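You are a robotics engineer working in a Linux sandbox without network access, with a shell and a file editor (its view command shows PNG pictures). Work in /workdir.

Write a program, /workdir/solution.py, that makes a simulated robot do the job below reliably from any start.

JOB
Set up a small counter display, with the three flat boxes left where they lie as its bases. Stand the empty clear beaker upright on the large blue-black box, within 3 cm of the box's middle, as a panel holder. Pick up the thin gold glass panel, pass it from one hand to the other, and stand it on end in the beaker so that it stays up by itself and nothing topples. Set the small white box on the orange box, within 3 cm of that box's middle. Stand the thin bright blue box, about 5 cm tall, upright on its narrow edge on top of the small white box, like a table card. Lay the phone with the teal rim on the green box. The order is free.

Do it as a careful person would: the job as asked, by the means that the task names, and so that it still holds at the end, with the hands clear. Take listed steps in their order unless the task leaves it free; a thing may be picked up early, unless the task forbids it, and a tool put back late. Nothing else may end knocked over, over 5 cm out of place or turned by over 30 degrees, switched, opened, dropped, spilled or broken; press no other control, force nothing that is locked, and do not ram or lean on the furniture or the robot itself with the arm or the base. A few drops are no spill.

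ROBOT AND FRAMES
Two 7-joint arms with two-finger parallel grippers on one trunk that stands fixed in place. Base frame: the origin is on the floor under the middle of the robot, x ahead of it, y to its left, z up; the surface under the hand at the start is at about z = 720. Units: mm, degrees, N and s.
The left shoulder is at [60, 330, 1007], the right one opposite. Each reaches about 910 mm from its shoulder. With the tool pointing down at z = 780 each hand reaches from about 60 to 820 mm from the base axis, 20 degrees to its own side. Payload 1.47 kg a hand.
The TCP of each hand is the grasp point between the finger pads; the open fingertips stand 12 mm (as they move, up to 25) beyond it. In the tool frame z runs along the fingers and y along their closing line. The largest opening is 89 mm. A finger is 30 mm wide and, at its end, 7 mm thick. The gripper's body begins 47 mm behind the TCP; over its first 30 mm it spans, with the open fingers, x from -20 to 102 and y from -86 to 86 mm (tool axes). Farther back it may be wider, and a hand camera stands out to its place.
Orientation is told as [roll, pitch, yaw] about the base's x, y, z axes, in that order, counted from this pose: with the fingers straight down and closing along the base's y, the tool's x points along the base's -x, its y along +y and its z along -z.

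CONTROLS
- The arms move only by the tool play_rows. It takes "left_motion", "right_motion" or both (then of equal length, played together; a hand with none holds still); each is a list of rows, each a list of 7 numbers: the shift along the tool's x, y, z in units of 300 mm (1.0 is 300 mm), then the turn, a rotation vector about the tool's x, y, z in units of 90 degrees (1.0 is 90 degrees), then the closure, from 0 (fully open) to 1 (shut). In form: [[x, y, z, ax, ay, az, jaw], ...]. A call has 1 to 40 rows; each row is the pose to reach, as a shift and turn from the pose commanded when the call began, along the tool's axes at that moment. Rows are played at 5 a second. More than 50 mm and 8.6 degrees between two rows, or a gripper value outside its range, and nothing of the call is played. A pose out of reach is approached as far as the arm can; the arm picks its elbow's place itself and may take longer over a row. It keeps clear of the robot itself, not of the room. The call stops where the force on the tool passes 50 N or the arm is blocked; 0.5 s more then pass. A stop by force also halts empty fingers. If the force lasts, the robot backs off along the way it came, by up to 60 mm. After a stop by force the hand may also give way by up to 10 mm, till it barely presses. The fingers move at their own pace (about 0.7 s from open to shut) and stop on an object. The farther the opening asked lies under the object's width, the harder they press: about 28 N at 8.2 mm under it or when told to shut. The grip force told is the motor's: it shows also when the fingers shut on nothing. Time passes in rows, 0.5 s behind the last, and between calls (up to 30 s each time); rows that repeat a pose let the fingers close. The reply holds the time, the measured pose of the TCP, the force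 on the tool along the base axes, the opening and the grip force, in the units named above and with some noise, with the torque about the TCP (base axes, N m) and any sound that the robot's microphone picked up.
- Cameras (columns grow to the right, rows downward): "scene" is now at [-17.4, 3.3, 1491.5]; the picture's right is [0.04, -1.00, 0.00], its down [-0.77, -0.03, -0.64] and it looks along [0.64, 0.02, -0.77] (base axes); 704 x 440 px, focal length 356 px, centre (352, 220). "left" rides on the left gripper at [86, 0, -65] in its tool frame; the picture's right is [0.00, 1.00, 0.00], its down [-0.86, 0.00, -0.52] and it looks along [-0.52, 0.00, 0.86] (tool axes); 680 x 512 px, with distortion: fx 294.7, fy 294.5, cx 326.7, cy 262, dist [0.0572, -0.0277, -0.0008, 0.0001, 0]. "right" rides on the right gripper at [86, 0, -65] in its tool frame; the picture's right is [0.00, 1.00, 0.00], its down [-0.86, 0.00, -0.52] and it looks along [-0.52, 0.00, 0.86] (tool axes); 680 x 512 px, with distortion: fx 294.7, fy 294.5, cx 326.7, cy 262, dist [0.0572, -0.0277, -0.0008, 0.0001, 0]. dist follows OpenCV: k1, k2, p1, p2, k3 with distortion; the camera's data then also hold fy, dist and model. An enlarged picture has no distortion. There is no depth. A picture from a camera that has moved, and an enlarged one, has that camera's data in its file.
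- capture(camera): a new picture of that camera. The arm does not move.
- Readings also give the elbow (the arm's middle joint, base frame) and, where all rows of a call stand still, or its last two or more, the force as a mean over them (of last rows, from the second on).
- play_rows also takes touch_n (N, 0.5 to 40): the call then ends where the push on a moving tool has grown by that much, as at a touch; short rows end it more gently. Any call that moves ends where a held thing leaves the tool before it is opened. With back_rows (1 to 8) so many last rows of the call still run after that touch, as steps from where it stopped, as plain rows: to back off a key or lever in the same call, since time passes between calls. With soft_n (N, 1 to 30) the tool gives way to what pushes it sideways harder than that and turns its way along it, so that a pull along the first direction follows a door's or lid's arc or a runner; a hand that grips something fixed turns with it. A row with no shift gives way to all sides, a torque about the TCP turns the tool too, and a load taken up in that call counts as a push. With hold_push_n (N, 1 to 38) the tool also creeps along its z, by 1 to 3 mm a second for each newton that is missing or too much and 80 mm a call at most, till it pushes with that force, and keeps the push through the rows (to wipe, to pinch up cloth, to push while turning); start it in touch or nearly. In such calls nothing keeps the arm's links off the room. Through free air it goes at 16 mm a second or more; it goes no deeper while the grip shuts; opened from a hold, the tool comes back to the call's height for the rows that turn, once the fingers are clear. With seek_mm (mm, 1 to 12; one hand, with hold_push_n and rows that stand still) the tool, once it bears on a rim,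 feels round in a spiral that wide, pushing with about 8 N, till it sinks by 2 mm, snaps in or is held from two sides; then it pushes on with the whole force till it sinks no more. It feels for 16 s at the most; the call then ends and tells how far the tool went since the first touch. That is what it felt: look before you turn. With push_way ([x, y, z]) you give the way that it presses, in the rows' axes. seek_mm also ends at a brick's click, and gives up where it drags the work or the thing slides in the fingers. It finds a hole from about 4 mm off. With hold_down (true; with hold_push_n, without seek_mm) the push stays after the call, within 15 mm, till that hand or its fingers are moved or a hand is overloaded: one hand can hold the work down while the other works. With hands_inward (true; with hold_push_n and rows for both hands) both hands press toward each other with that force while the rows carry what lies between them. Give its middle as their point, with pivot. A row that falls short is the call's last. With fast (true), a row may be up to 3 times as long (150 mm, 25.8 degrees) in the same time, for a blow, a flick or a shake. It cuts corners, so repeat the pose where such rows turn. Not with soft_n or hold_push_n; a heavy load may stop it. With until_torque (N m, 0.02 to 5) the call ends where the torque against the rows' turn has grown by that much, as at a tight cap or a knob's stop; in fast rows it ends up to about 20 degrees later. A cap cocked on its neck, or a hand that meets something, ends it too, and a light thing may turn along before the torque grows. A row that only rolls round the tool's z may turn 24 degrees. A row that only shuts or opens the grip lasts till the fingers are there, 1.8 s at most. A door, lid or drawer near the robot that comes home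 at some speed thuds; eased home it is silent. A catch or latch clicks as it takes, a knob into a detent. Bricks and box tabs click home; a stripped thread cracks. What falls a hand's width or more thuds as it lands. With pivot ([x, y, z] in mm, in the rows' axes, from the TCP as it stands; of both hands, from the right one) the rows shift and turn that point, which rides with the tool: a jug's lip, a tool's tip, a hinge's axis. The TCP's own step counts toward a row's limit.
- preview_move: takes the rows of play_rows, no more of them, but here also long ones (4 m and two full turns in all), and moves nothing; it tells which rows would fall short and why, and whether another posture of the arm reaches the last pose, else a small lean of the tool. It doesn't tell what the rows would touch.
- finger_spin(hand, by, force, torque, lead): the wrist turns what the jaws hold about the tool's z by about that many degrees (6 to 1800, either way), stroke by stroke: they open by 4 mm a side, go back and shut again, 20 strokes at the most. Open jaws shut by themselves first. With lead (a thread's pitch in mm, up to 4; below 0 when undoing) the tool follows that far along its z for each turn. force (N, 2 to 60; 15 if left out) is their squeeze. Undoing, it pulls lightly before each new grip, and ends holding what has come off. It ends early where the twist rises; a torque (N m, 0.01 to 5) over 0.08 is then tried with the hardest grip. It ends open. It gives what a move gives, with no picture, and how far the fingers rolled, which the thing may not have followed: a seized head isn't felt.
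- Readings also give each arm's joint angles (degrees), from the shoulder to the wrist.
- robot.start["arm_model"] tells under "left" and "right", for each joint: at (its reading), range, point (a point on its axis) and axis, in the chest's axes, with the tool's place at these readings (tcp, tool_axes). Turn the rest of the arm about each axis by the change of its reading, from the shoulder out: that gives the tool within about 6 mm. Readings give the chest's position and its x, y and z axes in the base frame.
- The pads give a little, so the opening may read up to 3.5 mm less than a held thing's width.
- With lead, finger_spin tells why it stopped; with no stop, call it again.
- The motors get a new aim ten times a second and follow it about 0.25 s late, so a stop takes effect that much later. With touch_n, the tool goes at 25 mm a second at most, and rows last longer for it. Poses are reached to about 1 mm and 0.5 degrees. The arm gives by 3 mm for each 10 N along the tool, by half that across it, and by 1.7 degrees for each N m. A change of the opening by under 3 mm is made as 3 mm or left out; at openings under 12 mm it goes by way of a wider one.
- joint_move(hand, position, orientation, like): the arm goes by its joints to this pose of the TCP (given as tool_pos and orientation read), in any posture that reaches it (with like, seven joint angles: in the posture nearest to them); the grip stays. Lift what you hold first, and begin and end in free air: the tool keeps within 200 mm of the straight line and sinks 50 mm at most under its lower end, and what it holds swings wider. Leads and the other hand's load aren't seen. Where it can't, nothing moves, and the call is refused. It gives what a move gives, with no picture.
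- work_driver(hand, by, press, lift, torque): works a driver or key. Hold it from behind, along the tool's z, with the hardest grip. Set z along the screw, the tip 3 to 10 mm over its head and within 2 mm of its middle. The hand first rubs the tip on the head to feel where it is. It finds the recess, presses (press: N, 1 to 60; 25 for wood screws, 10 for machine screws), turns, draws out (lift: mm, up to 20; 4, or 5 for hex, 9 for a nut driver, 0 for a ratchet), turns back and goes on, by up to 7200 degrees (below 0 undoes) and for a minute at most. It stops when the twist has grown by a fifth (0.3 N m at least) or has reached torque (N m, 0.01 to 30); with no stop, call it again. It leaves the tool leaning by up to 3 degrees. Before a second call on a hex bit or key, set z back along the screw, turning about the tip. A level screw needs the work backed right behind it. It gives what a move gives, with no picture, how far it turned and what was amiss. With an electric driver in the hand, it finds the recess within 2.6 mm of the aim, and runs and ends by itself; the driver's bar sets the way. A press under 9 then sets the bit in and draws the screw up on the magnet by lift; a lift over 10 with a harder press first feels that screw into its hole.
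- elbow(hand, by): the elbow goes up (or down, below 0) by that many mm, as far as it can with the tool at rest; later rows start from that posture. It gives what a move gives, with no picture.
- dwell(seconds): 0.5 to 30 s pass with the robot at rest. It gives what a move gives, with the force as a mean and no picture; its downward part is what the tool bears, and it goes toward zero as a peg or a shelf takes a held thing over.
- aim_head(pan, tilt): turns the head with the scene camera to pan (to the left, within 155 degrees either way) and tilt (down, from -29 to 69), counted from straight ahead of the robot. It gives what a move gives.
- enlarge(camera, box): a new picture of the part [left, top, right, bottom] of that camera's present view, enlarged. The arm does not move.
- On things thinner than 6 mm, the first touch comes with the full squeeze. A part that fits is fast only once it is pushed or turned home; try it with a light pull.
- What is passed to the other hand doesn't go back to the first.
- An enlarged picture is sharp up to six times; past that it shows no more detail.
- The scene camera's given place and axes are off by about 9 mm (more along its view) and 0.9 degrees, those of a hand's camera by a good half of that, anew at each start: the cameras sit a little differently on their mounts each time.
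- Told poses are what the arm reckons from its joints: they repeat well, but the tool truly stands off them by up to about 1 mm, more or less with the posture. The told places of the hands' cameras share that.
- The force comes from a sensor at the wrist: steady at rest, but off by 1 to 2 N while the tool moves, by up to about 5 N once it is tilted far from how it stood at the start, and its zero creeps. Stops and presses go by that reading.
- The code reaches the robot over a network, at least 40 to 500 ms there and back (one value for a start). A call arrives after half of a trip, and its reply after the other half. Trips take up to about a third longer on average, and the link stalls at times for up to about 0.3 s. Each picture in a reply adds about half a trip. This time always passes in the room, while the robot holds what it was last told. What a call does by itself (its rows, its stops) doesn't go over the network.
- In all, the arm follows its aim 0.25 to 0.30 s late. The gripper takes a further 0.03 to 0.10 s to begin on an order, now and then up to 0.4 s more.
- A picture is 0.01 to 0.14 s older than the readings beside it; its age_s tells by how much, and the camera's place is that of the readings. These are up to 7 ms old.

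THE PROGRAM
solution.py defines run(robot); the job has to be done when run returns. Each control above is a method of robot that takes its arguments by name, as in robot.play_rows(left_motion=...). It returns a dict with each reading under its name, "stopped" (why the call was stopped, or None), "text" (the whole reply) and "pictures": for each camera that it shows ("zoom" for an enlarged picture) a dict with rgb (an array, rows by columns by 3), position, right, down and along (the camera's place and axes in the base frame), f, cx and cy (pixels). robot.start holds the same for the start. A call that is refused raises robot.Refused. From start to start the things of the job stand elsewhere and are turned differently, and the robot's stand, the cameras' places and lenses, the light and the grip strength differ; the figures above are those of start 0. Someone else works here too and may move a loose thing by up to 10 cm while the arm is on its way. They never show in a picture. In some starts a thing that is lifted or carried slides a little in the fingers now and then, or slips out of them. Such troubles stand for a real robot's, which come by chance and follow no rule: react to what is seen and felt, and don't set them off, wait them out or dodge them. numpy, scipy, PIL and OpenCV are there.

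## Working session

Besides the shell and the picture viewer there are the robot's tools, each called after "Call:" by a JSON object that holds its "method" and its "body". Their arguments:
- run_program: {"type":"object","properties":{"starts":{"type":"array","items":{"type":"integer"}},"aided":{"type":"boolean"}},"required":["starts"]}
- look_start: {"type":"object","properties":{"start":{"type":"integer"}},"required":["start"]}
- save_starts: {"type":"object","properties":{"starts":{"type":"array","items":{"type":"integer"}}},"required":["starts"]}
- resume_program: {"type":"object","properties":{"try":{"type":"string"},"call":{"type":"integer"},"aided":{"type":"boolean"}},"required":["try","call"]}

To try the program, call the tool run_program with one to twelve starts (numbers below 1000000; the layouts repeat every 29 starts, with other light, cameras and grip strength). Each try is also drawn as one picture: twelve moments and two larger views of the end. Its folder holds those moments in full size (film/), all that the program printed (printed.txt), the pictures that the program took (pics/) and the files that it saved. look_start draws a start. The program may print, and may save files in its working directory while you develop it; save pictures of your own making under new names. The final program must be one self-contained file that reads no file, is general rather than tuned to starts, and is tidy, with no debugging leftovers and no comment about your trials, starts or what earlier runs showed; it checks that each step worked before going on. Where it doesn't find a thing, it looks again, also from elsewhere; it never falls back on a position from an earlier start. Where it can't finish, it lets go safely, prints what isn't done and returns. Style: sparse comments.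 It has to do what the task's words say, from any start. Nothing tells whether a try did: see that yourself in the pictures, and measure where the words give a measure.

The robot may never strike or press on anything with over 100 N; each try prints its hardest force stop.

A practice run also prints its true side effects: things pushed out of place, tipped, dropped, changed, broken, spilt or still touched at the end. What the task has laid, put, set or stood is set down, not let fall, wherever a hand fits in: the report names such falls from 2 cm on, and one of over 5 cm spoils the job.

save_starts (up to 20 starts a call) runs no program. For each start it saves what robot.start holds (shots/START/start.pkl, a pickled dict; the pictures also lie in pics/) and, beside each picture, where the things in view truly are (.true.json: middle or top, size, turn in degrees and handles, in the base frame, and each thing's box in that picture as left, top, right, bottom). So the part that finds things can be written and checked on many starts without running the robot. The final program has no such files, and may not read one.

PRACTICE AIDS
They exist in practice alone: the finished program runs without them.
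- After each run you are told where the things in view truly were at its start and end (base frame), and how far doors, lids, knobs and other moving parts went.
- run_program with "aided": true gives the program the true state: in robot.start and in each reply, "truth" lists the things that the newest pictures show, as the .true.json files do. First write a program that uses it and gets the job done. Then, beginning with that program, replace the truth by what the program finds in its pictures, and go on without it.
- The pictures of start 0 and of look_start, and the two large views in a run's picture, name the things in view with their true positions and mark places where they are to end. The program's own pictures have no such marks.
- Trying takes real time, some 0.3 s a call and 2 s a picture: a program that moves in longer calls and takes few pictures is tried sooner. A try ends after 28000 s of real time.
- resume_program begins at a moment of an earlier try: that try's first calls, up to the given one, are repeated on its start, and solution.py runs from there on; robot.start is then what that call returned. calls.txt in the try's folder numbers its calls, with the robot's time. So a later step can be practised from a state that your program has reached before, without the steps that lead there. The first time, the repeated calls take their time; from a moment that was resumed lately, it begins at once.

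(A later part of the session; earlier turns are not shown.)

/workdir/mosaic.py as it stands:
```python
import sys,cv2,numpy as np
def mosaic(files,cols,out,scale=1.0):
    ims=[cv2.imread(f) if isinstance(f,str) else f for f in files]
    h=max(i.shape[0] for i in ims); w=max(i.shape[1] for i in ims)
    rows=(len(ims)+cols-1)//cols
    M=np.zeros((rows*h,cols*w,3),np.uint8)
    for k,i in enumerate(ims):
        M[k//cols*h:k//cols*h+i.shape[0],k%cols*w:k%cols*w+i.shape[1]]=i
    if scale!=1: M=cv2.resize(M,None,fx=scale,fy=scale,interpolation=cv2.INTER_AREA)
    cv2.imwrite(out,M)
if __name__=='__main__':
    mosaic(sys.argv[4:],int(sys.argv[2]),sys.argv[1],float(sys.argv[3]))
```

```bash
cd /workdir && cat src/f_job.py
```

```text
# ---------------------------------------------------------------- the job

LOOKOUTS = (((420, 130, 1010), 0, 0), ((560, 40, 980), 90, 12), ((640, 200, 980), 180, 20), ((520, 330, 1000), 270, 0))
LOOKOUT_SHIFTS = ((0, 0, 0), (-90, 110, 10))
SLIDES = {"phone": [(s, (s / 14) ** 2) for s in (0, -12, 12, -24, 24, -36, 36, -46, 46)],
          "panel": [(-42, 0), (42, 0), (-50, 0.5), (50, 0.5), (-57, 1.5), (57, 1.5)]}
LEEWAY = {"beaker": 20, "white box": 20, "blue box": 13, "phone": 28, "panel": 30}
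MOUTH, SEAT = 37.0, 27.0  # the beaker's inner radius at the rim; the height at which its taper bears the panel
PITCH = 360 / BEAKER_FACETS
EASY, DETOUR = 12.0, 6.0


class Job:
    def __init__(self, robot):
        self.robot, self.readings = robot, dict(robot.start)
        self.arms = {side: Arm(robot, self.readings, side) for side in ("left", "right")}
        self.eyes = Eyes(robot, self.arms)
        self.things, self.unseen = self.eyes.things, []
        self.panel_arms, self.passed, self.widest = list(self.arms.values())[::-1], False, 0.0

    def other(self, arm):
        return self.arms["right" if arm.side == "left" else "left"]

    def loads(self):
        return [arm.load for arm in self.arms.values() if arm.load]

    def space(self, floor=TABLE, without=None):
        return Space([thing for thing in self.things.values() if thing.top > floor + 1
                      and thing.name != without and thing not in self.loads()], self.eyes.clutter)

    def done(self, name):
        thing, base = self.things.get(name), self.things.get(GOALS[name])
        if not thing or not base or thing in self.loads() or thing.offset_from(base) > LEEWAY[name]:
            return False
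        if name == "panel":
            return abs(thing.pose[2, 1]) > 0.8 and base.foot - 10 < thing.foot < base.top - 20
        return thing.upright and abs(thing.foot - base.top) < 6

    # ------------------------------------------------------------ getting about

    def travel(self, arm, goal):
        """Takes the lowest route on which the arm and its load keep clear."""
        gap, space = max(arm.gap, arm.opening), self.space()
        points = np.vstack([finger_points(gap)] + ([apply(arm.in_hand, arm.load.skin)] if arm.load else []))

        def margins(poses):
            swept = np.concatenate([arm.outline(poses, gap), apply(poses, points)], 1)
            return np.array([space.known.clearance(swept).min(), space.clutter.clearance(swept).min(),
                             swept[..., 2].min() - TABLE])

        wanted = np.minimum(margins(np.array([arm.pose, goal])) - 1, 28)
        for height in np.arange(min(arm.pose[2, 3], goal[2, 3]), 1200, 30):
            path = arm.route(goal, height)
            if (margins(np.array(path)) >= wanted).all():
                break
        arm.move(path, 0.8 if arm.load else 1.0)
        arm.raise_elbow()

    def park(self, arm):
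        goal = shift(360, arm.sign * 500, 1050) @ turn(z=arm.sign * 270) @ DOWN
        if not arm.load:
            arm.opening = OPEN
        if apart(arm.pose, goal)[0] > 20:
            self.travel(arm, goal)
        arm.unwind()

    def stand_back(self):
        """Takes the hands up and away from the things, with what they still hold."""
        for arm in self.arms.values():
            if arm.load and not arm.holds():
                del self.things[arm.load.name]
                arm.load = None
            if arm.pose[2, 3] < 970:
                if not arm.load:
                    arm.set_opening(arm.gap + 20, 2)
                arm.rise(HOVER)

    # ------------------------------------------------------------ looking

    def sweep(self, offset):
        """Pictures of the table from all sides, by the hands that are free."""
        views = []
        for arm in self.arms.values():
            self.park(self.other(arm))
            for position, yaw, lean in [] if arm.load else LOOKOUTS[::1 if arm.posture(arm.pose)[1] < 0 else -1]:
                x, y, z = np.add(position, offset)
                self.travel(arm, shift(x, arm.sign * y, z) @ turn(y=-lean) @ turn(z=arm.sign * yaw) @ DOWN)
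                views.append(self.eyes.look(arm.side))
            self.park(arm)
        return views + self.eyes.overview()

    def survey(self):
        self.readings.update(self.robot.aim_head(pan=0, tilt=50))
        views = []
        for offset in LOOKOUT_SHIFTS:
            views += self.sweep(offset)
            self.unseen = self.eyes.take_stock(views)
            if not self.unseen:
                break
        self.eyes.carve(views)

    def unconfirmed(self, names, views):
        """Follows the things in the views, the top ones first; one that is in place vouches for those under it."""
        missing, vouched = [], []
        for name in names:
            if name in vouched or name in self.things and self.eyes.track(self.things[name], views):
                vouched += [GOALS[name]] if name in GOALS and self.done(name) else []
            else:
                missing.append(name)
        return missing

    def review(self):
        for arm in sorted(self.arms.values(), key=lambda arm: arm.load is not None):
            self.park(arm)
        names = [name for name in (*reversed(GOALS), *BASES) if self.things.get(name) not in self.loads()]
        self.unseen = self.unconfirmed(names, self.eyes.overview() + [self.eyes.look(side) for side in self.arms])
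        for offset in LOOKOUT_SHIFTS:
            if self.unseen:
                views = self.sweep(offset)
                self.unseen = [name for name in self.unconfirmed(self.unseen, views) if not self.eyes.seek(name, views)]

    # ------------------------------------------------------------ planning

    def spots_on_base(self, thing):
        base, period = self.things[GOALS[thing.name]], 180 if thing.name == "phone" else 90
        centre = shift(*base.centre[:2], base.top + thing.size[2] / 2) @ turn(z=heading(base.pose[:3, 0]))
        turns = list(product(range(0, 360, 15), (0,) if thing.name in ROUND else (0, 180)))
        costs = [0 if thing.name in ROUND else min(yaw % period, -yaw % period) / 15 for yaw, _ in turns]
        poses = [centre @ turn(z=yaw) @ turn(x=flip) for yaw, flip in turns]
        return Spots(thing, poses, costs, self.space(base.top, thing.name), base.top)

    def spots_on_table(self, thing):
        """Bare places between the arms, where a thing can wait for another grip."""
        rests = [Thing(thing.name, turn(x=tilt)) for tilt in ((0, -40, 40) if thing.name == "panel" else (0,))]
        poses = np.array([shift(x, y, TABLE + rest.height / 2) @ turn(z=yaw) @ rest.pose for x, y, yaw, rest
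                          in product(range(360, 700, 25), range(-250, 200, 25), range(0, 360, 30), rests)])
        bare = self.eyes.bare[cells(apply(poses, thing.skin))].all(1)
        costs = np.where(bare, DETOUR + norm(poses[:, :2, 3] - (520, -100)) / 80, np.inf)
        return Spots(thing, poses, costs, self.space(TABLE, thing.name), TABLE)

    def seat(self, arm, in_hand, space):
        """The cost and the pose of the panel in the beaker, held like this and set across the beaker's widest."""
        beaker, end = self.things["beaker"], held_end(in_hand)
        centre = shift(*beaker.centre[:2], beaker.foot + SEAT + SIZES["panel"][1] / 2)
        poses = np.array([centre @ turn(z=self.widest + k * PITCH) @ turn(x=90 * end) for k in range(BEAKER_FACETS)])
        tools = poses @ inverse(in_hand)
        return by_cost(zip(reach_cost(arm, tools, 120) + space.hand_cost(arm, tools, OPEN), poses))

    def meeting(self, giver, in_hand, space):
        """The cost, the panel's pose and the other hand's hold on its free end for the handover."""
        taker, end = self.other(giver), -held_end(in_hand)
        places = (OFFERS if giver.side == "right" else MIRROR @ OFFERS @ MIRROR @ turn(z=180)) @ turn(z=90 - 90 * end)
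        gives = places @ inverse(in_hand)
        give_costs = giver.strain(gives) + (places[:, 2, 3] - 880) / 100 + 4 * (1 + gives[:, 2, 2])
        best = np.inf, None, None
        for lean, flip in product((0, -15, 15), (0, 180)):
            hold = frame((0, end * 63, 0), (0, -end, 0), UP) @ turn(z=flip) @ turn(y=lean) @ shift(z=15 - tip_length(71))
            takes, waits = places @ hold, places @ hold @ shift(z=-60)
            costs = give_costs + taker.strain(takes) + taker.strain(waits) + 4 * (1 + takes[:, 2, 2])
            costs += (lean / 15) ** 2 + self.seat(taker, inverse(hold), space)[0]

            def crowding(rows):
                return space.cost(apply(places[rows], self.things["panel"].skin)) + sum(
                    space.hand_cost(arm, poses[rows], OPEN) for arm, poses in ((giver, gives), (taker, takes), (taker, waits)))

            if costs.min() < best[0] and hands_apart(inverse(in_hand), hold) > 20:
                cost, row = settle(costs, crowding)
                best = by_cost([best, (cost, places[row], hold)])
        return best

    def plan(self, thing):
        """The cheapest way to take the thing and to go on with it, as (cost, arm, grasp)."""
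        targets = [] if thing.name == "panel" else [self.spots_on_base(thing), self.spots_on_table(thing)]

        def onward(arm, grasp):
            if targets:
                return min(spots.best(arm, grasp.in_hand, grasp.width)[0] for spots in targets)
            return (self.seat if self.passed else self.meeting)(arm, grasp.in_hand, space)[0]

        floor = thing.foot if thing.foot < TABLE + 60 else TABLE
        candidates, space = grasps(thing, floor, SLIDES.get(thing.name, [(0, 0)])), self.space(floor, thing.name)
        best, known = (np.inf, None, None), {}
        for arm in self.arms.values() if targets else self.panel_arms:
            for cost, grasp in rank_grasps(arm, candidates, space, floor):
                key = arm.side, grasp.in_hand.tobytes()
                if cost < best[0]:
                    known[key] = known[key] if key in known else onward(arm, grasp)
                    best = by_cost([best, (cost + known[key], arm, grasp)])
        return best

    def next_step(self):
        """The first thing that is easy to take now; a hard one waits till the others have made room."""
        step = None
        for name, base in GOALS.items():
            if name in self.things and not self.done(name) and (self.done(base) if base in GOALS else base in self.things):
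                cost, arm, grasp = self.plan(self.things[name])
                step = (self.things[name], arm, grasp) if arm else step
                if cost < EASY:
                    break
        return step

    # ------------------------------------------------------------ handling

    def approach(self, thing, arm, grasp):
        """Comes over the thing and looks at it from there. Returns the arm, the grasp and the pose for it."""
        for _ in range(4):
            planned = thing.pose
            for idle in self.arms.values():
                if idle is not arm or arm.twist() > 55:
                    self.park(idle)
            arm.opening = grasp.opening
            self.travel(arm, shift(z=HOVER) @ grasp.pose)
            if not self.eyes.track(thing, [self.eyes.look(arm.side)]):
                raise Trouble(f"the {thing.name} is not where it was")
            distance, angle = apart(planned, thing.pose)
            if distance < 8 and angle < 6:
                return arm, grasp, thing.pose @ inverse(planned) @ grasp.pose
            _, arm, grasp = self.plan(thing)
            if not arm:
                break
        raise Trouble(f"no way to take the {thing.name}")

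    def pick_up(self, thing, arm, grasp):
        arm, grasp, goal = self.approach(thing, arm, grasp)
        arm.move([shift(z=GRIP_DEPTH[thing.name] + 12) @ goal])
        if arm.feel([goal], 5):
            raise Trouble(f"a finger met something on its way around the {thing.name}")
        if grasp.on_floor:
            advance = (tip_length(grasp.width) - tip_length(arm.gap)) * abs(goal[2, 2])
            arm.feel([shift(z=-advance - 5) @ goal], 1.5, 3)
            arm.move([shift(z=arm.pose[2, 3] + advance + 1 - goal[2, 3]) @ goal])
        arm.set_opening(grasp.width - SQUEEZE, 4)
        if not arm.holds() or abs(arm.gap - grasp.width) > 5.5:
            raise Trouble(f"the grip on the {thing.name} failed")
        arm.load, arm.in_hand = thing, grasp.in_hand
        if thing.name == "panel":
            self.panel_arms = [arm]
        arm.rise(50, 0.4)

    def gauge(self, arm):
        """Grips the standing beaker at four headings; the openings tell across which it is widest."""
        start, centre, gaps = arm.pose, arm.load.centre, [arm.gap]
        way = -arm.sign * np.sign(arm.posture(start)[1])
        arm.load = None
        for k in (1, 2, 3):
            arm.set_opening(OPEN)
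            arm.call([about(centre, turn(z=way * k * PITCH / 4)) @ start])
            arm.set_opening(gaps[0] - SQUEEZE, 2)
            gaps.append(arm.gap)
        self.widest = heading(start[:3, 1]) + way * heading((gaps[0] - gaps[2], gaps[1] - gaps[3])) / BEAKER_FACETS

    def lower(self, arm, goal):
        """Brings the load down until it is borne, which has to happen near the expected height."""
        touched = arm.feel([shift(z=5) @ goal], 4) or arm.feel([shift(z=-8) @ goal], 1.2)
        if not touched or arm.pose[2, 3] > goal[2, 3] + 20:
            raise Trouble(f"the {arm.load.name} did not land where it should")

    def let_go(self, arm, pose):
        thing = arm.load
        if thing.name == "beaker":
            self.gauge(arm)
        arm.load, thing.pose = None, pose
        arm.set_opening(arm.gap + 20, 3)
        arm.rise(HOVER)

    def set_down(self, arm):
        thing, base = arm.load, self.things[GOALS[arm.load.name]]
        for _ in range(3):
            targets, planned = (self.spots_on_base(thing), self.spots_on_table(thing)), base.pose
            cost, pose = by_cost(spots.best(arm, arm.in_hand, arm.gap) for spots in targets)
            if not np.isfinite(cost):
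                raise Trouble(f"no place for the {thing.name}")
            self.travel(arm, shift(z=40) @ pose @ inverse(arm.in_hand))
            self.eyes.track(base, [self.eyes.look(arm.side)])
            if apart(planned, base.pose)[0] < 6:
                break
        self.lower(arm, pose @ inverse(arm.in_hand))
        self.let_go(arm, pose)
        if not self.eyes.track(thing, [self.eyes.look(arm.side)]):
            raise Trouble(f"the {thing.name} did not stay where it was set")

    def pass_panel(self, giver):
        taker, panel = self.other(giver), giver.load
        cost, place, hold = self.meeting(giver, giver.in_hand, self.space())
        if not np.isfinite(cost):
            raise Trouble("no way to pass the panel")
        self.park(taker)
        self.travel(giver, place @ inverse(giver.in_hand))
        self.travel(taker, panel.pose @ hold @ shift(z=-60))
        self.eyes.refit(giver, [self.eyes.close_up(panel.centre, 350)] + [self.eyes.look(side) for side in self.arms])
        goal = panel.pose @ hold
        taker.move([goal @ shift(z=-40)])
        if not taker.feel([goal], 5):
            taker.set_opening(panel.size[0] - SQUEEZE, 4)
        if not taker.holds():
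            taker.set_opening(OPEN)
            taker.move([goal @ shift(z=-60)])
            raise Trouble("the other hand missed the panel")
        giver.load, taker.load, taker.in_hand = None, panel, inverse(hold)
        self.panel_arms, self.passed = [taker], True
        giver.set_opening(OPEN, 2)
        giver.move([giver.pose @ shift(z=-70)])
        self.park(giver)

    def way_in(self, arm, seat):
        """One corner of the panel dips in and runs against the wall, so that the other clears the rim."""
        beaker = self.things["beaker"]
        side = seat[:3, 0] * np.sign(seat[:3, 0] @ (arm.shoulder - beaker.centre))
        upright = shift(*(MOUTH - arm.load.size[0] / 2) * side + (beaker.height - SEAT - 9) * UP) @ seat
        tilted = about(beaker.centre + beaker.height / 2 * UP + MOUTH * side, turn(*13 * np.cross(UP, side))) @ upright
        stages = ((tilted, -9, 18), (tilted, -9, 0), (tilted, 2.5, 0), (upright, 2.5, -2), (seat, 0, 65))
        return [shift(*over * side + up * UP) @ pose @ inverse(arm.in_hand) for pose, over, up in stages]

    def aim_panel(self, arm):
        """Hangs the panel over the beaker and measures both. Returns the pose in which it is to stand."""
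        panel, beaker = arm.load, self.things["beaker"]
        for _ in range(3):
            cost, seat = self.seat(arm, arm.in_hand, self.space())
            if not np.isfinite(cost):
                raise Trouble("no way to bring the panel to the beaker")
            self.travel(arm, shift(z=115) @ seat @ inverse(arm.in_hand))
            views = [self.eyes.look(arm.side), self.eyes.close_up(panel.centre - 60 * UP, 450)]
            self.eyes.refit(arm, views)
            self.eyes.track(beaker, views)
            if panel.offset_from(beaker) < 6:
                break
        return shift(*beaker.centre[:2] - seat[:2, 3]) @ seat

    def stand_panel(self, arm):
        panel = arm.load
        for _ in range(4):
            seat = self.aim_panel(arm)
            start, *path = self.way_in(arm, seat)
            arm.move([start], 0.5)
            if not arm.feel(path, 4):
                break
            arm.rise(45)
        else:
            raise Trouble("the panel does not clear the beaker's rim")
        for twist in (0, 2, -1, 1):
            pose = about(seat[:3, 3], turn(z=twist * PITCH / 4)) @ seat
            goal = pose @ inverse(arm.in_hand)
            path = [shift(z=8) @ arm.pose, shift(z=arm.pose[2, 3] + 8 - goal[2, 3]) @ goal] if twist else []
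            if not (arm.feel(path + [shift(z=8) @ goal], 4) or arm.feel([shift(z=-30) @ goal], 1.2)):
                arm.rise(150)
                raise Trouble("the beaker is not under the panel")
            if arm.pose[2, 3] < goal[2, 3] + 18:
                break
        self.let_go(arm, panel.pose)
        if not self.eyes.track(panel, [self.eyes.look(arm.side), self.eyes.close_up(panel.centre, 450)]):
            raise Trouble("the panel did not stay where it was set")

    def advance(self):
        """Does the next piece of the job; tells whether there was one."""
        arm = next((arm for arm in self.arms.values() if arm.load), None)
        if not arm:
            step = self.next_step()
            if not step:
                return False
            self.pick_up(*step)
        elif arm.load.name != "panel":
            self.set_down(arm)
        else:
            (self.stand_panel if self.passed else self.pass_panel)(arm)
        return True

    def give_up(self):
        """Lays down what a hand still holds."""
        self.stand_back()
        for arm in self.arms.values():
            if arm.load:
                cost, pose = self.spots_on_table(arm.load).best(arm, arm.in_hand, arm.gap)
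                if np.isfinite(cost):
                    self.travel(arm, shift(z=40) @ pose @ inverse(arm.in_hand))
                    self.lower(arm, pose @ inverse(arm.in_hand))
                    self.let_go(arm, pose)
            self.park(arm)

    def attempt(self, action):
        try:
            return action()
        except (Trouble, self.robot.Refused) as trouble:
            print("Setback:", trouble)

    def round(self):
        """Looks the table over and does what is left; tells whether nothing was."""
        self.stand_back()
        self.review() if self.things else self.survey()
        return not sum(1 for _ in takewhile(lambda _: self.advance(), range(24)))

    def run(self):
        if not any(self.attempt(self.round) for _ in range(10)):
            self.attempt(self.give_up)
        for name, base in GOALS.items():
            if not self.done(name):
                print(f"Not done: the {name} is not in its place at the {base}.")
            elif name in self.unseen:
                print(f"Not confirmed: the {name} was set down but is not seen there.")


def run(robot):
    Job(robot).run()
```

```bash
cd /workdir && cat src/z_dev.py && cat fake.py && cat rh.py && cat show.py && ls runs
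```

```text
# ================================================================ development logging only
import pickle, time, traceback
DBG = open('dbg.txt', 'w')
LOG = []
JOB = []
def print(*a):
    DBG.write((f"[{JOB[0].readings['t']:.0f}] " if JOB else '') + ' '.join(map(str, a)) + '\n'); DBG.flush()
TRUE = {"screen box": "dark box", "back cover box": "orange box", "battery box": "green box", "wipes box": "white box",
        "blue flux box": "blue box", "teal phone": "phone", "gold glass back": "panel", "clear water beaker": "beaker"}
TRUTH = {}
STACK = []
def note_truth(truth):
    for t in truth or []:
        key = (t.get("centre"), t.get("yaw"), t.get("tilt"))
        name = TRUE.get(t["name"], t["name"])
        if name in TRUTH and TRUTH[name] != key and (np.abs(np.subtract(TRUTH[name][0], key[0])).max() > 1.5 or TRUTH[name][1:] != key[1:]):
            print("      truth", name, key, t.get("foot_top_z"))
        TRUTH[name] = key
def show(thing):
    tilt = np.degrees(np.arccos(min(abs(thing.pose[2, 2]), 1)))
    out = f"{thing.name} {thing.centre.round(1).tolist()} yaw {heading(thing.pose[:3, 0]):.0f} tilt {tilt:.0f}"
    return out + (f" ERR {(thing.centre - TRUTH[thing.name][0]).round(1).tolist()}" if thing.name in TRUTH else "")
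def state(arm):
    span, roll, bend = arm.posture(arm.pose)
    return (f"{arm.side} {arm.read('tool_pos')} {arm.read('orientation')} gap {arm.gap} grip {arm.read('gripper_force')} F {arm.read('contact_force')} "
            f"span {span:.0f} J {np.round(arm.read('joint angles')).astype(int).tolist()} {(arm.readings['stopped'] or '')[:70]}")
class Spy:
    def __init__(self, robot):
        self.robot, self.start, self.Refused, self.count = robot, robot.start, robot.Refused, 0
    def __getattr__(self, name):
        def call(**k):
            self.count += 1
            reply = getattr(self.robot, name)(**k)
            if name in ("capture", "enlarge"):
                picture = dict(list(reply["pictures"].values())[0]); picture["rgb"] = cv2.imencode(".png", picture["rgb"])[1]
                job = JOB[0]
                LOG.append(dict(camera=k["camera"], tag="/".join(STACK), picture=picture, truth=reply.get("truth"), box=k.get("box"), call=self.count,
                                readings={k: v for k, v in job.readings.items() if k not in ("pictures", "text", "truth")},
                                things={n: (t.pose.copy(), t.size.copy()) for n, t in job.things.items()},
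                                mounts={n: m.copy() for n, m in job.eyes.mounts.items()},
                                loads={s: (a.load.name, a.in_hand) for s, a in job.arms.items() if a.load}))
                note_truth(reply.get("truth"))
            elif name != "play_rows":
                print("   ", name, k.get("hand", ""), reply.get("stopped") or "")
            for line in (reply.get("text") or "").splitlines():
                if "sound" in line.lower() or "heard" in line.lower(): print("    SOUND", line[:150])
            return reply
        return call
def traced(cls, name, before=None, after=None):
    inner = getattr(cls, name)
    def outer(self, *a, **k):
        STACK.append(name); t0 = time.process_time()
        if before: print(" " * len(STACK) + f"> {name} (call {JOB[0].robot.count} pic {len(LOG)})", before(self, *a, **k))
        try:
            result = inner(self, *a, **k)
            if after: print(" " * len(STACK) + f"< {name}", after(self, result, *a, **k), f"cpu {time.process_time() - t0:.1f}" * (time.process_time() - t0 > 1.5))
            return result
        except Trouble as trouble:
            if not hasattr(trouble, "told"):
                trouble.told = True
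                for arm in JOB[0].arms.values(): print("    !!", state(arm))
            raise
        finally:
            STACK.pop()
    setattr(cls, name, outer)
for _n in ("survey", "review", "sweep", "give_up"): traced(Job, _n, lambda s, *a: "", lambda s, r, *a: s.unseen)
for _n in ("set_down", "pass_panel", "stand_panel"): traced(Job, _n, lambda s, arm: arm.load.name + " " + arm.side)
traced(Job, "pick_up", lambda s, t, arm, g: f"{t.name} {arm.side} own {g.cost:.1f} lean {np.degrees(np.arccos(-g.pose[2, 2])):.0f}")
traced(Job, "plan", None, lambda s, r, t: f"{t.name} cost {r[0]:.1f} {r[1].side if r[1] else None}")
traced(Job, "gauge", None, lambda s, r, arm: f"widest {s.widest % PITCH:.1f}")
traced(Job, "lower", None, lambda s, r, arm, goal: f"above goal {arm.pose[2, 3] - goal[2, 3]:.1f}")
traced(Job, "aim_panel", None, lambda s, r, arm: f"seat {r[:3, 3].round(1)}")
traced(Job, "let_go", lambda s, arm, pose: show(arm.load))
traced(Job, "travel", None, lambda s, r, arm, goal: state(arm))
traced(Arm, "feel", None, lambda s, r, *a: f"{r} {state(s)}")
traced(Arm, "set_opening", None, lambda s, r, *a: f"{s.side} {s.opening:.0f} gap {s.gap} grip {s.read('gripper_force')} F {s.read('contact_force')}")
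traced(Eyes, "take_stock", None, lambda s, r, v: "\n      ".join([str(r)] + [show(t) for t in s.things.values()] + [str({k: m.round(1).tolist() for k, m in s.mounts.items()})]))
traced(Eyes, "track", None, lambda s, r, t, v: f"{r} {show(t)} share {getattr(s, 'share', None)}")
traced(Eyes, "seek", None, lambda s, r, n, v: f"{r} {show(s.things[n]) if n in s.things else n}")
traced(Eyes, "refit", None, lambda s, r, arm, v: f"{show(arm.load)} share {getattr(s, 'share', None)} in hand {arm.in_hand[:3, 3].round(1)} {Rotation.from_matrix(arm.in_hand[:3, :3]).as_euler('xyz', degrees=True).round(1)}")
_fit = Eyes.fit
def fit(self, things, *a, **k):
    share = _fit(self, things, *a, **k)
    self.share = (getattr(self, "share", []) if STACK[-1:] != ["refit"] else [])[-3:] + [round(float(share), 2)]
    return share
Eyes.fit = fit
def run(robot):
    job = Job(Spy(robot)); JOB[:] = [job]
    note_truth(robot.start.get("truth"))
    try:
        dev_run(job)
    except Exception:
        print(traceback.format_exc())
    finally:
        print("END", job.robot.count, "calls")
        pickle.dump(LOG, open("log.pkl", "wb"))
def dev_run(job):
    job.run()
"""Kinematic dry run with true poses: python3 fake.py [-v] starts..."""
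import pickle,json,glob,sys,time,builtins
import numpy as np
src=''.join(open(f'src/{f}.py').read() for f in ('a_geom','b_arm','c_plan','d_view','e_eyes','f_job'))
exec(src)
TRUE = {"screen box": "dark box", "back cover box": "orange box", "battery box": "green box", "wipes box": "white box",
        "blue flux box": "blue box", "teal phone": "phone", "gold glass back": "panel", "clear water beaker": "beaker"}
class Fake:
    class Refused(Exception): pass
    def __init__(s,n):
        s.start=pickle.load(open(f'shots/{n}/start.pkl','rb')); s.d={}
        for f in glob.glob(f'shots/{n}/pics/*.true.json'):
            for t in json.load(open(f))['things']: s.d[t['name']]=t
        s.st=dict(s.start); s.arms={h:Arm(None,s.st,h) for h in ('left','right')}
    def aim_head(s,**k): return {}
    elbow=joint_move=aim_head
    def play_rows(s,left_motion=None,right_motion=None,touch_n=None):
        h='left' if left_motion else 'right'; rows=left_motion or right_motion; a=s.arms[h]; T0=a.pose; prev=T0
        assert len(rows)<=40
        s.st['stopped']=None; load=s.job.arms[h].load
        for r in rows:
            T=T0@shift(*np.array(r[:3])*300)@turn(*np.array(r[3:6])*90); d,an=apart(prev,T); assert d<=50 and an<=8.6,(d,an); prev=T
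            sp,roll,bend=a.posture(T)
            if sp>640 or abs(roll)>172 or bend<12: print('  !! limit',h,np.round(T[:3,3]),sp,roll,bend)
            if touch_n and load and s.floor is not None and T[2,3]<s.floor: s.st['stopped']='as much as was asked'; break
        s.st[h+'_tool_pos']=T[:3,3].round(1).tolist(); s.st[h+'_orientation']=Rotation.from_matrix((T@DOWN)[:3,:3]).as_euler('xyz',degrees=True).round(1).tolist()
        s.st[h+'_joint angles']=[-a.sign*heading(T[:3,3]-a.shoulder)]+[0]*5+[round(float(roll))]; s.st[h+'_finger_gap']=round(min(88.7,(1-r[6])*88.7+9),1); s.st[h+'_gripper_force']=20
        s.st['t']+=len(rows)*.2+.6
        return dict(s.st)
def take_stock(E,views):
    for k,t in E.robot.d.items():
        if k in TRUE:
            name=TRUE[k]; p=shift(*t['centre'])@turn(z=t['yaw']-(90 if name=='panel' else 0)); p[2,3]=816 if name=='panel' else 720+SIZES[name][2]/2
            E.things[name]=Thing(name,p)
    c=E.things['panel'].centre; E.things['stand']=Thing('stand',shift(c[0],c[1],767.5),(74,74,95))
    E.clutter[cells(np.array([c[0] + 110, 0]))[0]:, cells(np.array([0, c[1] + 440]))[1]:] = 880
    E.bare=(MAP_X>c[0]-400)&(MAP_X<c[0])
    E.robot.change(E.things)
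    return []
Eyes.take_stock=take_stock; Eyes.look=lambda *a:None; Eyes.close_up=lambda *a:None; Eyes.carve=Eyes.refit=lambda *a:None; Eyes.track=lambda *a:True
def wrap(name,before):
    inner=getattr(Job,name)
    def outer(s,*a): before(s,*a); return inner(s,*a)
    setattr(Job,name,outer)
def floor(s,z): s.robot.floor=z
wrap('lower',lambda s,arm,goal:floor(s,goal[2,3]))
wrap('way_in',lambda s,arm,seat:floor(s,(seat@inverse(arm.in_hand))[2,3]))
wrap('let_go',lambda s,arm,pose:OUT.append(f"-> {pose[:3,3].round().astype(int).tolist()}"*(not abs(pose[2,3]-720-arm.load.size[2]/2)>1)))
wrap('pick_up',lambda s,t,arm,g:OUT.append(f"| {t.name[:5]} {arm.side[0]} {s.costs[t.name]:.1f} ({g.cost:.1f})"))
_plan=Job.plan
def plan(s,t):
    r=_plan(s,t); s.costs[t.name]=r[0]
    if r[0]>EASY: OUT.append(f"[{t.name[:5]} {r[0]:.0f}]")
    return r
Job.plan=plan
def dry(n,change=lambda things:None):
    global OUT
    t=time.time(); OUT=[]; f=Fake(n); f.floor=None; f.change=change; f.job=Job(f); f.job.costs={}; f.job.run(); print(n,*OUT,f"t {f.st['t']:.0f} cpu {time.time()-t:.0f}",flush=True)
if __name__=='__main__':
    cv2.setNumThreads(1)
    for n in map(int,sys.argv[1:]): dry(n)
"""Replay helpers for the new logs."""
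import pickle,glob,time,sys
for f in ('a_geom','b_arm','c_plan','d_view','e_eyes','f_job'): exec(open(f'src/{f}.py').read())
from mosaic import mosaic
cv2.setNumThreads(1)
TRUE = {"screen box": "dark box", "back cover box": "orange box", "battery box": "green box", "wipes box": "white box",
        "blue flux box": "blue box", "teal phone": "phone", "gold glass back": "panel", "clear water beaker": "beaker"}
class FakeRobot:
    def capture(s,**k):
        p=dict(s.e['picture']); p['rgb']=cv2.imdecode(p['rgb'],1); return {'pictures':{'a':p}}
def load(r): return pickle.load(open(r+'/log.pkl','rb'))
def job_at(log,k):
    e=log[k]; f=FakeRobot(); f.start=dict(e['readings']); J=Job(f)
    for n,(p,s) in e['things'].items(): J.things[n]=Thing(n,p.copy(),s)
    for n,m in e['mounts'].items(): J.eyes.mounts[n][:]=m
    for s,(n,ih) in e['loads'].items(): J.arms[s].load=J.things[n]; J.arms[s].in_hand=ih
    return J
def view(J,e):
    J.readings.update(e['readings']); J.robot.e=e; v=J.eyes.look(e['camera']); v.entry=e; return v
def truth(e): return {TRUE.get(t['name'],t['name']):t for t in e['truth'] or []}
def survey_views(J,log): return [view(J,e) for e in log if e['tag'].startswith('survey') and (e['camera']!='scene' or e['box'])]
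def draw(view,sightings,scale=1):
    im=np.clip(view.rgb,0,255).astype(np.uint8)[...,::-1].copy(); m=view.clear()<.5; im[m]//=2; im[m,0]+=60
    im=cv2.resize(im,None,fx=scale,fy=scale,interpolation=cv2.INTER_CUBIC)
    for s in sightings:
        if s.view is not view: continue
        px=view.project(apply(s.thing.pose,s.points))[0]
        for p,q,w,v in zip(px,s.targets,s.weights,s.visible):
            cv2.circle(im,tuple(np.round((p+.5)*scale-.5).astype(int)),1,(255,0,255) if v else (255,255,0),-1)
            if w>.3: cv2.circle(im,tuple(np.round((q+.5)*scale-.5).astype(int)),1,(0,0,255),-1)
    return im
def sight(J,v,t,r=3): return draw(v,[Sighting(v,t,r,J.eyes.unblocked(v,t))] if v.shows(t.solid()) else [])
import pickle,sys,cv2
from mosaic import mosaic
log=pickle.load(open(sys.argv[1]+'/log.pkl','rb'))
if len(sys.argv)==2: print([(k,e['camera'][0],e['tag']) for k,e in enumerate(log)])
else:
    ims=[]
    for k in sys.argv[2:]:
        e=log[int(k)]; im=cv2.imdecode(e['picture']['rgb'],1)[...,::-1].copy(); cv2.putText(im,f"{k} {e['camera']} {e['tag']}",(5,18),0,.6,(255,0,255),2); ims.append(im)
    mosaic(ims,3 if len(ims)>4 else 2,'v/m.png',0.72 if len(ims)>4 else 1)
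003_start0
004_start0
005_start0
006_start0
007_start0
008_start0
009_start0
010_start0
011_start0
012_start17
012_start3
012_start38
012_start6
012_start7
012_start8
013_start3
014_start0
014_start1
014_start11
014_start13
014_start15
014_start17
014_start18
014_start24
014_start28
014_start4
014_start7
014_start8
```

View /workdir/start0/pics/000_scene.png

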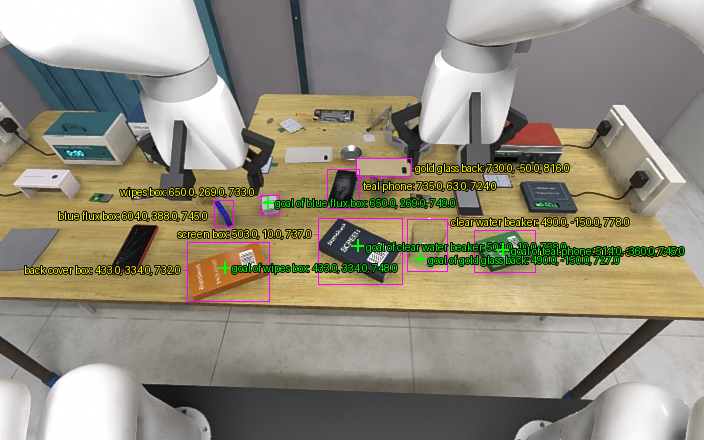

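```bash
cd /workdir && cut -c1-230 runs/014_start24/dbg.txt | grep -v "< travel" | sed -n 1,140p
```

```text
[0]  > survey (call 0 pic 0) 
[0]     aim_head  
[1]   > sweep (call 1 pic 0) 
[26]     elbow left 
[28]     joint_move left 
[53]     joint_move right 
[54]   < sweep [] 
[54]   < take_stock []
      panel [730.1, -48.1, 815.9] yaw -0 tilt 0 ERR [0.1, 1.9, -0.1]
      stand [730.1, -48.1, 767.5] yaw 0 tilt 0
      dark box [420.9, 67.2, 737.5] yaw 142 tilt 0 ERR [-0.1, 0.2, 0.5]
      orange box [412.8, 310.6, 732.5] yaw 26 tilt 0 ERR [-0.2, 0.6, 0.5]
      green box [440.4, -330.3, 731.0] yaw 94 tilt 0 ERR [1.4, 1.7, 0.0]
      blue box [686.0, 332.9, 745.0] yaw 108 tilt 0 ERR [0.0, 0.9, -0.0]
      white box [601.7, 182.1, 733.0] yaw 149 tilt 0 ERR [-0.3, 0.1, 0.0]
      phone [782.7, 186.0, 724.0] yaw 161 tilt 0 ERR [0.7, 1.0, 0.0]
      beaker [489.9, -149.8, 777.5] yaw 0 tilt 0 ERR [-0.1, 0.2, -0.5]
      {'scene': [-4.3, 0.1, -18.0, 0.6, -0.7, -0.1], 'left': [2.6, 1.6, -5.0, -0.0, 0.1, -0.1], 'right': [-5.3, 2.1, -1.0, 0.7, 0.5, 0.1]} cpu 5.1
[54]  < survey [] cpu 6.4
[54]  < plan beaker cost 0.0 left 
[54]  > pick_up (call 28 pic 11) beaker left own 0.0 lean 0
[70]   < track True beaker [489.0, -150.9, 777.5] yaw 0 tilt 0 ERR [-1.0, -0.9, -0.5] share [0.73, 0.27, 0.31, 0.74] 
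[74]   < feel False left [489.2, -151.3, 811.0] [-0.3, 0.0, 0.4] gap 88.8 grip 0.1 F [-0.3, 0.2, -0.1] span 570 J [32, 46, 23, 80, -19, 58, -121]  
[76]   < set_opening left 71 gap 79.2 grip 20.1 F [-0.2, 0.2, 0.2] 
[78]  > set_down (call 35 pic 12) beaker left
[84]       truth beaker ([421.0, 68.0, 852.0], -128.0, 0) [794.0, 910.0]
[84]   < track True dark box [422.0, 67.0, 737.5] yaw 142 tilt 0 ERR [1.0, 0.0, 0.5] share [0.74, 0.84, 0.1, 0.84] 
[87]    < feel False left [421.1, 67.3, 849.3] [0.0, -0.1, 142.1] gap 79.2 grip 20.8 F [0.2, 0.1, -0.7] span 382 J [29, 6, 7, 131, -1, 43, -1]  
[89]    < feel True left [420.5, 67.6, 845.6] [0.0, -0.2, 142.1] gap 78.7 grip 19.8 F [-0.1, -0.3, -1.1] span 381 J [29, 6, 7, 132, -1, 43, -1] stopped in row 8 (left hand): the force on the tool changed by as much 
[89]   < lower above goal 0.2 
[89]   > let_go (call 39 pic 13) beaker [420.4, 67.7, 812.7] yaw 142 tilt 0 ERR [-0.6, -0.3, -39.3]
[90]     < set_opening left 89 gap 88.8 grip 0.1 F [0.1, -0.3, -0.3] 
[93]     < set_opening left 70 gap 78.4 grip 20.4 F [-0.2, -0.1, 0.6] 
[94]     < set_opening left 89 gap 88.8 grip 0.1 F [0.1, 0.0, -0.6] 
[96]     < set_opening left 70 gap 77.3 grip 20.2 F [0.2, 0.2, 0.3] 
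[98]     < set_opening left 89 gap 88.8 grip 0.1 F [-0.1, 0.3, -0.3] 
[100]     < set_opening left 70 gap 78.4 grip 20.3 F [0.0, 0.3, 1.9] 
[100]    < gauge widest 0.7 
[102]    < set_opening left 89 gap 88.8 grip 0.1 F [0.2, 0.0, -0.5] 
[103]       truth beaker ([420.0, 68.0, 813.0], -128.0, 0) [755.0, 870.0]
[103]   < track False beaker [420.9, 67.2, 812.5] yaw 142 tilt 0 ERR [0.9, -0.8, -0.5] share [0.84, 0.41, 0.4, 0.38] 
[103]     !! left [420.6, 68.1, 915.6] [0.0, -0.1, 161.4] gap 88.8 grip 0.0 F [0.0, 0.0, -0.4] span 401 J [30, -1, 6, 127, 0, 54, 17] 
[103]     !! right [359.3, -500.8, 1049.5] [-0.4, -0.2, 90.2] gap 88.8 grip 0.0 F [-0.2, 0.5, 0.1] span 394 J [-30, -26, 0, 129, 0, 78, 60] 
[103] Setback: the beaker did not stay where it was set
[105]  < set_opening left 89 gap 88.8 grip 0.2 F [0.0, 0.1, -0.3] 
[106]  > review (call 53 pic 14) 
[110]   < track True panel [730.1, -49.2, 815.9] yaw -0 tilt 0 ERR [0.1, 0.8, -0.1] share [0.22, 0.37, 0.5, 1.0] 
[110]   < track True blue box [686.5, 333.5, 745.0] yaw 107 tilt 0 ERR [0.5, 1.5, -0.0] share [0.5, 1.0, 0.88, 0.88] 
[110]   < track True white box [600.3, 180.0, 733.0] yaw 149 tilt 0 ERR [-1.7, -2.0, 0.0] share [0.88, 0.8, 0.4, 0.84] 
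[110]   < track True phone [783.4, 186.9, 724.0] yaw 161 tilt 0 ERR [1.4, 1.9, 0.0] share [0.4, 0.84, 1.0, 1.0] 
[110]   < track True beaker [420.4, 67.4, 812.5] yaw 142 tilt 0 ERR [0.4, -0.6, -0.5] share [1.0, 0.15, 0.3, 0.9] 
[110]   < track True orange box [412.8, 310.4, 732.5] yaw 26 tilt 0 ERR [-0.2, 0.4, 0.5] share [0.3, 0.9, 0.95, 0.95] 
[110]   < track True green box [440.0, -330.8, 731.0] yaw 94 tilt 0 ERR [1.0, 1.2, 0.0] share [0.95, 0.95, 0.11, 0.95] 
[110]  < review [] cpu 1.8
[110]  < plan phone cost 21.6 left 
[110]  < plan white box cost 0.4 left 
[110]  > pick_up (call 58 pic 18) white box left own 0.2 lean 10
[117]   < track True white box [602.0, 182.3, 733.0] yaw 149 tilt 0 ERR [-0.0, 0.3, 0.0] share [0.14, 0.0, 0.0, 1.0] 
[122]   < feel False left [602.7, 182.9, 749.5] [-0.2, -10.0, -120.3] gap 76.7 grip 0.0 F [-0.3, 0.1, 0.1] span 500 J [10, 37, 2, 102, 12, 44, 63]  
[124]   < set_opening left 33 gap 41.2 grip 20.8 F [-0.4, 0.3, 0.4] 
[126]  > set_down (call 64 pic 19) white box left
[128]       truth white box ([413.0, 311.0, 798.0], -64.0, 0) [784.0, 811.0]
[128]   < track True orange box [414.4, 310.7, 732.5] yaw 26 tilt 0 ERR [1.4, 0.7, 0.5] share [0.99, 0.2, 0.67, 0.99] 
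[131]    < feel False left [415.0, 311.1, 779.3] [-0.3, -9.6, -153.5] gap 41.2 grip 19.9 F [-0.5, 0.5, -0.3] span 319 J [0, 6, 1, 145, 7, 38, 22]  
[133]    < feel True left [415.0, 311.0, 774.3] [0.0, -9.7, -154.0] gap 41.2 grip 20.0 F [-0.6, 0.5, 0.2] span 318 J [0, 6, 1, 145, 7, 38, 21] stopped in row 8 (left hand): the force on the tool changed by as much 
[133]   < lower above goal -0.3 
[133]   > let_go (call 68 pic 20) white box [413.5, 310.3, 757.7] yaw 116 tilt 0 ERR [0.5, -0.7, -40.3]
[135]    < set_opening left 61 gap 61.3 grip 0.1 F [-0.4, 0.4, 0.0] 
[137]       truth white box ([414.0, 311.0, 758.0], -64.0, 0) [745.0, 771.0]
[137]   < track True white box [414.5, 311.0, 758.0] yaw 116 tilt 0 ERR [0.5, 0.0, 0.0] share [0.5, 0.32, 0.35, 0.87] 
[137]  < plan phone cost 21.6 left 
[137]  < plan blue box cost 0.2 left 
[137]  > pick_up (call 71 pic 21) blue box left own 0.2 lean 10
[140]   < track True blue box [686.2, 332.4, 745.0] yaw 107 tilt 0 ERR [0.2, 0.4, -0.0] share [0.0, 0.0, 0.0, 1.0] 
[145]   < feel False left [687.1, 332.7, 763.7] [0.0, -10.1, -162.8] gap 49.3 grip 0.1 F [-0.7, 0.3, 0.0] span 594 J [-1, 53, 0, 71, 3, 66, 15]  
[147]   < set_opening left 6 gap 14.8 grip 18.3 F [-0.1, 0.4, 0.0] 
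[148]  > set_down (call 77 pic 22) blue box left
[151]       truth blue box ([414.0, 310.0, 835.0], -64.0, 0) [810.0, 860.0]
[151]   < track True white box [414.2, 311.1, 758.0] yaw 116 tilt 0 ERR [0.2, 0.1, 0.0] share [0.26, 0.35, 0.32, 0.9] 
[154]    < feel False left [416.1, 311.4, 818.8] [0.1, -10.0, -154.2] gap 14.8 grip 17.8 F [-0.2, 0.5, -0.1] span 326 J [1, 0, 0, 143, 6, 46, 22]  
[156]    < feel True left [416.2, 311.7, 815.0] [0.1, -10.0, -154.2] gap 14.8 grip 18.9 F [-0.8, 0.1, 0.4] span 326 J [1, 0, 0, 143, 6, 46, 22] stopped in row 6 (left hand): the force on the tool changed by as much 
[156]   < lower above goal 0.9 
[156]   > let_go (call 81 pic 23) blue box [415.2, 311.2, 796.9] yaw 116 tilt 0 ERR [1.2, 1.2, -38.1]
[158]    < set_opening left 35 gap 34.7 grip 0.0 F [-0.4, 0.2, 0.1] 
[160]       truth blue box ([415.0, 311.0, 796.0], -64.0, 0) [771.0, 821.0]
[160]   < track True blue box [415.4, 311.6, 796.0] yaw 116 tilt 0 ERR [0.4, 0.6, 0.0] share [0.0, 0.0, 0.0, 1.0] 
[160]  < plan phone cost 21.6 left 
[160]  < plan panel cost 5.6 right cpu 4.6
[160]  > pick_up (call 84 pic 24) panel right own 0.8 lean 20
[172]   < track True panel [731.1, -47.3, 815.9] yaw 0 tilt 0 ERR [1.1, 2.7, -0.1] share [1.0, 0.35, 0.4, 1.0] 
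[175]   < feel False right [730.5, -89.7, 819.0] [-0.1, -19.8, 90.1] gap 88.8 grip 0.1 F [-0.4, 0.7, -0.1] span 614 J [5, 57, 16, 61, 6, 59, 101]  
[182]   < set_opening right 62 gap 70.8 grip 19.4 F [-0.3, 0.5, 0.1] 
[184]  > pass_panel (call 91 pic 25) panel right
[192]       truth panel ([538.0, 83.0, 861.0], 110.0, 13) [843.0, 879.0]
[192]   < refit panel [540.7, 75.2, 879.9] yaw 20 tilt 30 ERR [2.7, -7.8, 18.9] share [0.37] in hand [-39.6   0.   17.7] [160.   0. -90.] 
[197]   < feel False left [520.8, 129.8, 912.8] [-0.8, 60.0, 109.6] gap 88.5 grip 0.1 F [0.3, -0.2, 1.7] span 314 J [41, 4, -34, 138, 91, 52, -133]  
[199]   < set_opening left 62 gap 62.4 grip 0.0 F [0.3, -0.1, 1.4] 
[201]   < set_opening left 89 gap 88.8 grip 0.0 F [0.0, -0.2, 1.6] 
[202]     !! left [503.0, 178.0, 942.9] [-0.2, 59.9, 109.8] gap 88.8 grip 0.1 F [0.3, -0.2, 1.4] span 302 J [37, -5, -37, 141, 78, 53, -128] 
[202]     !! right [553.9, 38.8, 861.0] [-0.6, -50.0, 110.4] gap 70.8 grip 20.4 F [-0.4, 0.6, -0.7] span 513 J [-10, 43, 41, 97, 31, 50, 71] 
[202] Setback: the other hand missed the panel
[203]  < set_opening left 89 gap 88.8 grip 0.0 F [0.4, -0.1, 1.7] 
[207]  > review (call 104 pic 28) 
[217]     joint_move right 
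[218]       truth panel ([359.0, -469.0, 1015.0], 90.0, 37) [968.0, 1062.0]
[218]   < track True blue box [414.6, 311.3, 796.0] yaw 117 tilt 0 ERR [-0.4, 0.3, 0.0] share [0.37, 0.83, 0.83] 
[218]   < track True phone [783.3, 186.8, 724.0] yaw 161 tilt 0 ERR [1.3, 1.8, 0.0] share [0.83, 0.83, 1.0, 1.0] 
[218]   < track True beaker [420.3, 67.3, 812.5] yaw 142 tilt 0 ERR [0.3, -0.7, -0.5] share [0.15, 0.24, 0.15, 0.91] 
[218]   < track True green box [439.9, -330.7, 731.0] yaw 94 tilt 0 ERR [0.9, 1.3, 0.0] share [0.91, 0.95, 0.15, 0.95] 
[218]  < review [] 
[218]  > pass_panel (call 111 pic 32) panel right
[230]       truth panel ([539.0, 82.0, 861.0], 110.0, 13) [842.0, 880.0]
[230]   < refit panel [541.7, 74.5, 879.9] yaw 20 tilt 30 ERR [2.7, -7.5, 18.9] share [0.37] in hand [-39.6   0.   17.7] [160.   0. -90.] 
[234]   < feel False left [522.8, 128.1, 913.0] [0.0, 60.0, 109.7] gap 88.8 grip 0.0 F [0.1, 0.0, 1.7] span 319 J [41, 5, -34, 137, 90, 53, -133]  
[237]   < set_opening left 62 gap 61.9 grip 0.1 F [0.0, 0.1, 1.5] 
[238]   < set_opening left 89 gap 88.8 grip 0.1 F [0.5, -0.2, 1.6] 
[240]     !! left [504.3, 177.5, 943.6] [-0.2, 60.1, 109.8] gap 88.8 grip 0.0 F [0.1, -0.4, 1.3] span 303 J [37, -5, -37, 141, 79, 53, -128] 
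[240]     !! right [554.8, 37.8, 860.8] [0.0, -50.1, 109.7] gap 70.8 grip 20.2 F [-0.1, 0.4, -1.0] span 514 J [4, 38, 23, 96, 45, 56, 64] 
[240] Setback: the other hand missed the panel
[241]  < set_opening left 89 gap 88.8 grip 0.1 F [0.4, -0.1, 1.4] 
[244]  > review (call 124 pic 35) 
[254]       truth panel ([361.0, -472.0, 1012.0], 90.0, 41) [962.0, 1063.0]
[254]   < track True blue box [414.5, 311.3, 796.0] yaw 117 tilt 0 ERR [-0.5, 0.3, 0.0] share [0.37, 0.85, 0.84] 
[254]   < track True phone [783.2, 186.9, 724.0] yaw 161 tilt 0 ERR [1.2, 1.9, 0.0] share [0.85, 0.84, 0.99, 0.99] 
[254]   < track True beaker [420.5, 67.4, 812.5] yaw 142 tilt 0 ERR [0.5, -0.6, -0.5] share [0.12, 0.33, 0.22, 0.87] 
[254]   < track True green box [440.0, -330.6, 731.0] yaw 94 tilt 0 ERR [1.0, 1.4, 0.0] share [0.87, 0.94, 0.16, 0.94] 
[254]  < review [] 
[254]  > pass_panel (call 130 pic 39) panel right
[266]       truth panel ([535.0, 84.0, 855.0], 110.0, 6) [845.0, 864.0]
[266]   < refit panel [538.2, 75.8, 878.2] yaw 20 tilt 30 ERR [3.2, -9.2, 23.2] share [0.37] in hand [-39.6   0.   17.7] [160.   0. -90.] 
[271]   < feel False left [518.3, 129.3, 911.1] [-0.3, 59.8, 110.0] gap 88.8 grip 0.1 F [0.3, -0.3, 1.7] span 312 J [44, 4, -37, 138, 91, 52, -133]  
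[273]   < set_opening left 62 gap 61.6 grip 0.0 F [0.4, -0.1, 1.5] 
[275]   < set_opening left 89 gap 88.8 grip 0.0 F [0.6, -0.3, 1.6] 
[276]     !! left [501.0, 178.5, 941.3] [-0.4, 59.9, 109.9] gap 88.8 grip 0.0 F [0.2, -0.5, 1.3] span 299 J [40, -6, -40, 142, 78, 52, -128] 
[276]     !! right [551.6, 39.4, 859.2] [-0.2, -50.0, 110.4] gap 70.8 grip 20.8 F [-0.5, 0.3, -0.8] span 513 J [4, 38, 23, 96, 45, 56, 63] 
[276] Setback: the other hand missed the panel
[278]  < set_opening left 89 gap 88.8 grip 0.0 F [0.4, -0.5, 1.4] 
[281]  > review (call 143 pic 42) 
[291]       truth panel ([360.0, -472.0, 1012.0], 90.0, 44) [959.0, 1065.0]
[291]   < track True blue box [414.6, 311.4, 796.0] yaw 117 tilt 0 ERR [-0.4, 0.4, 0.0] share [0.37, 0.82, 0.82] 
```

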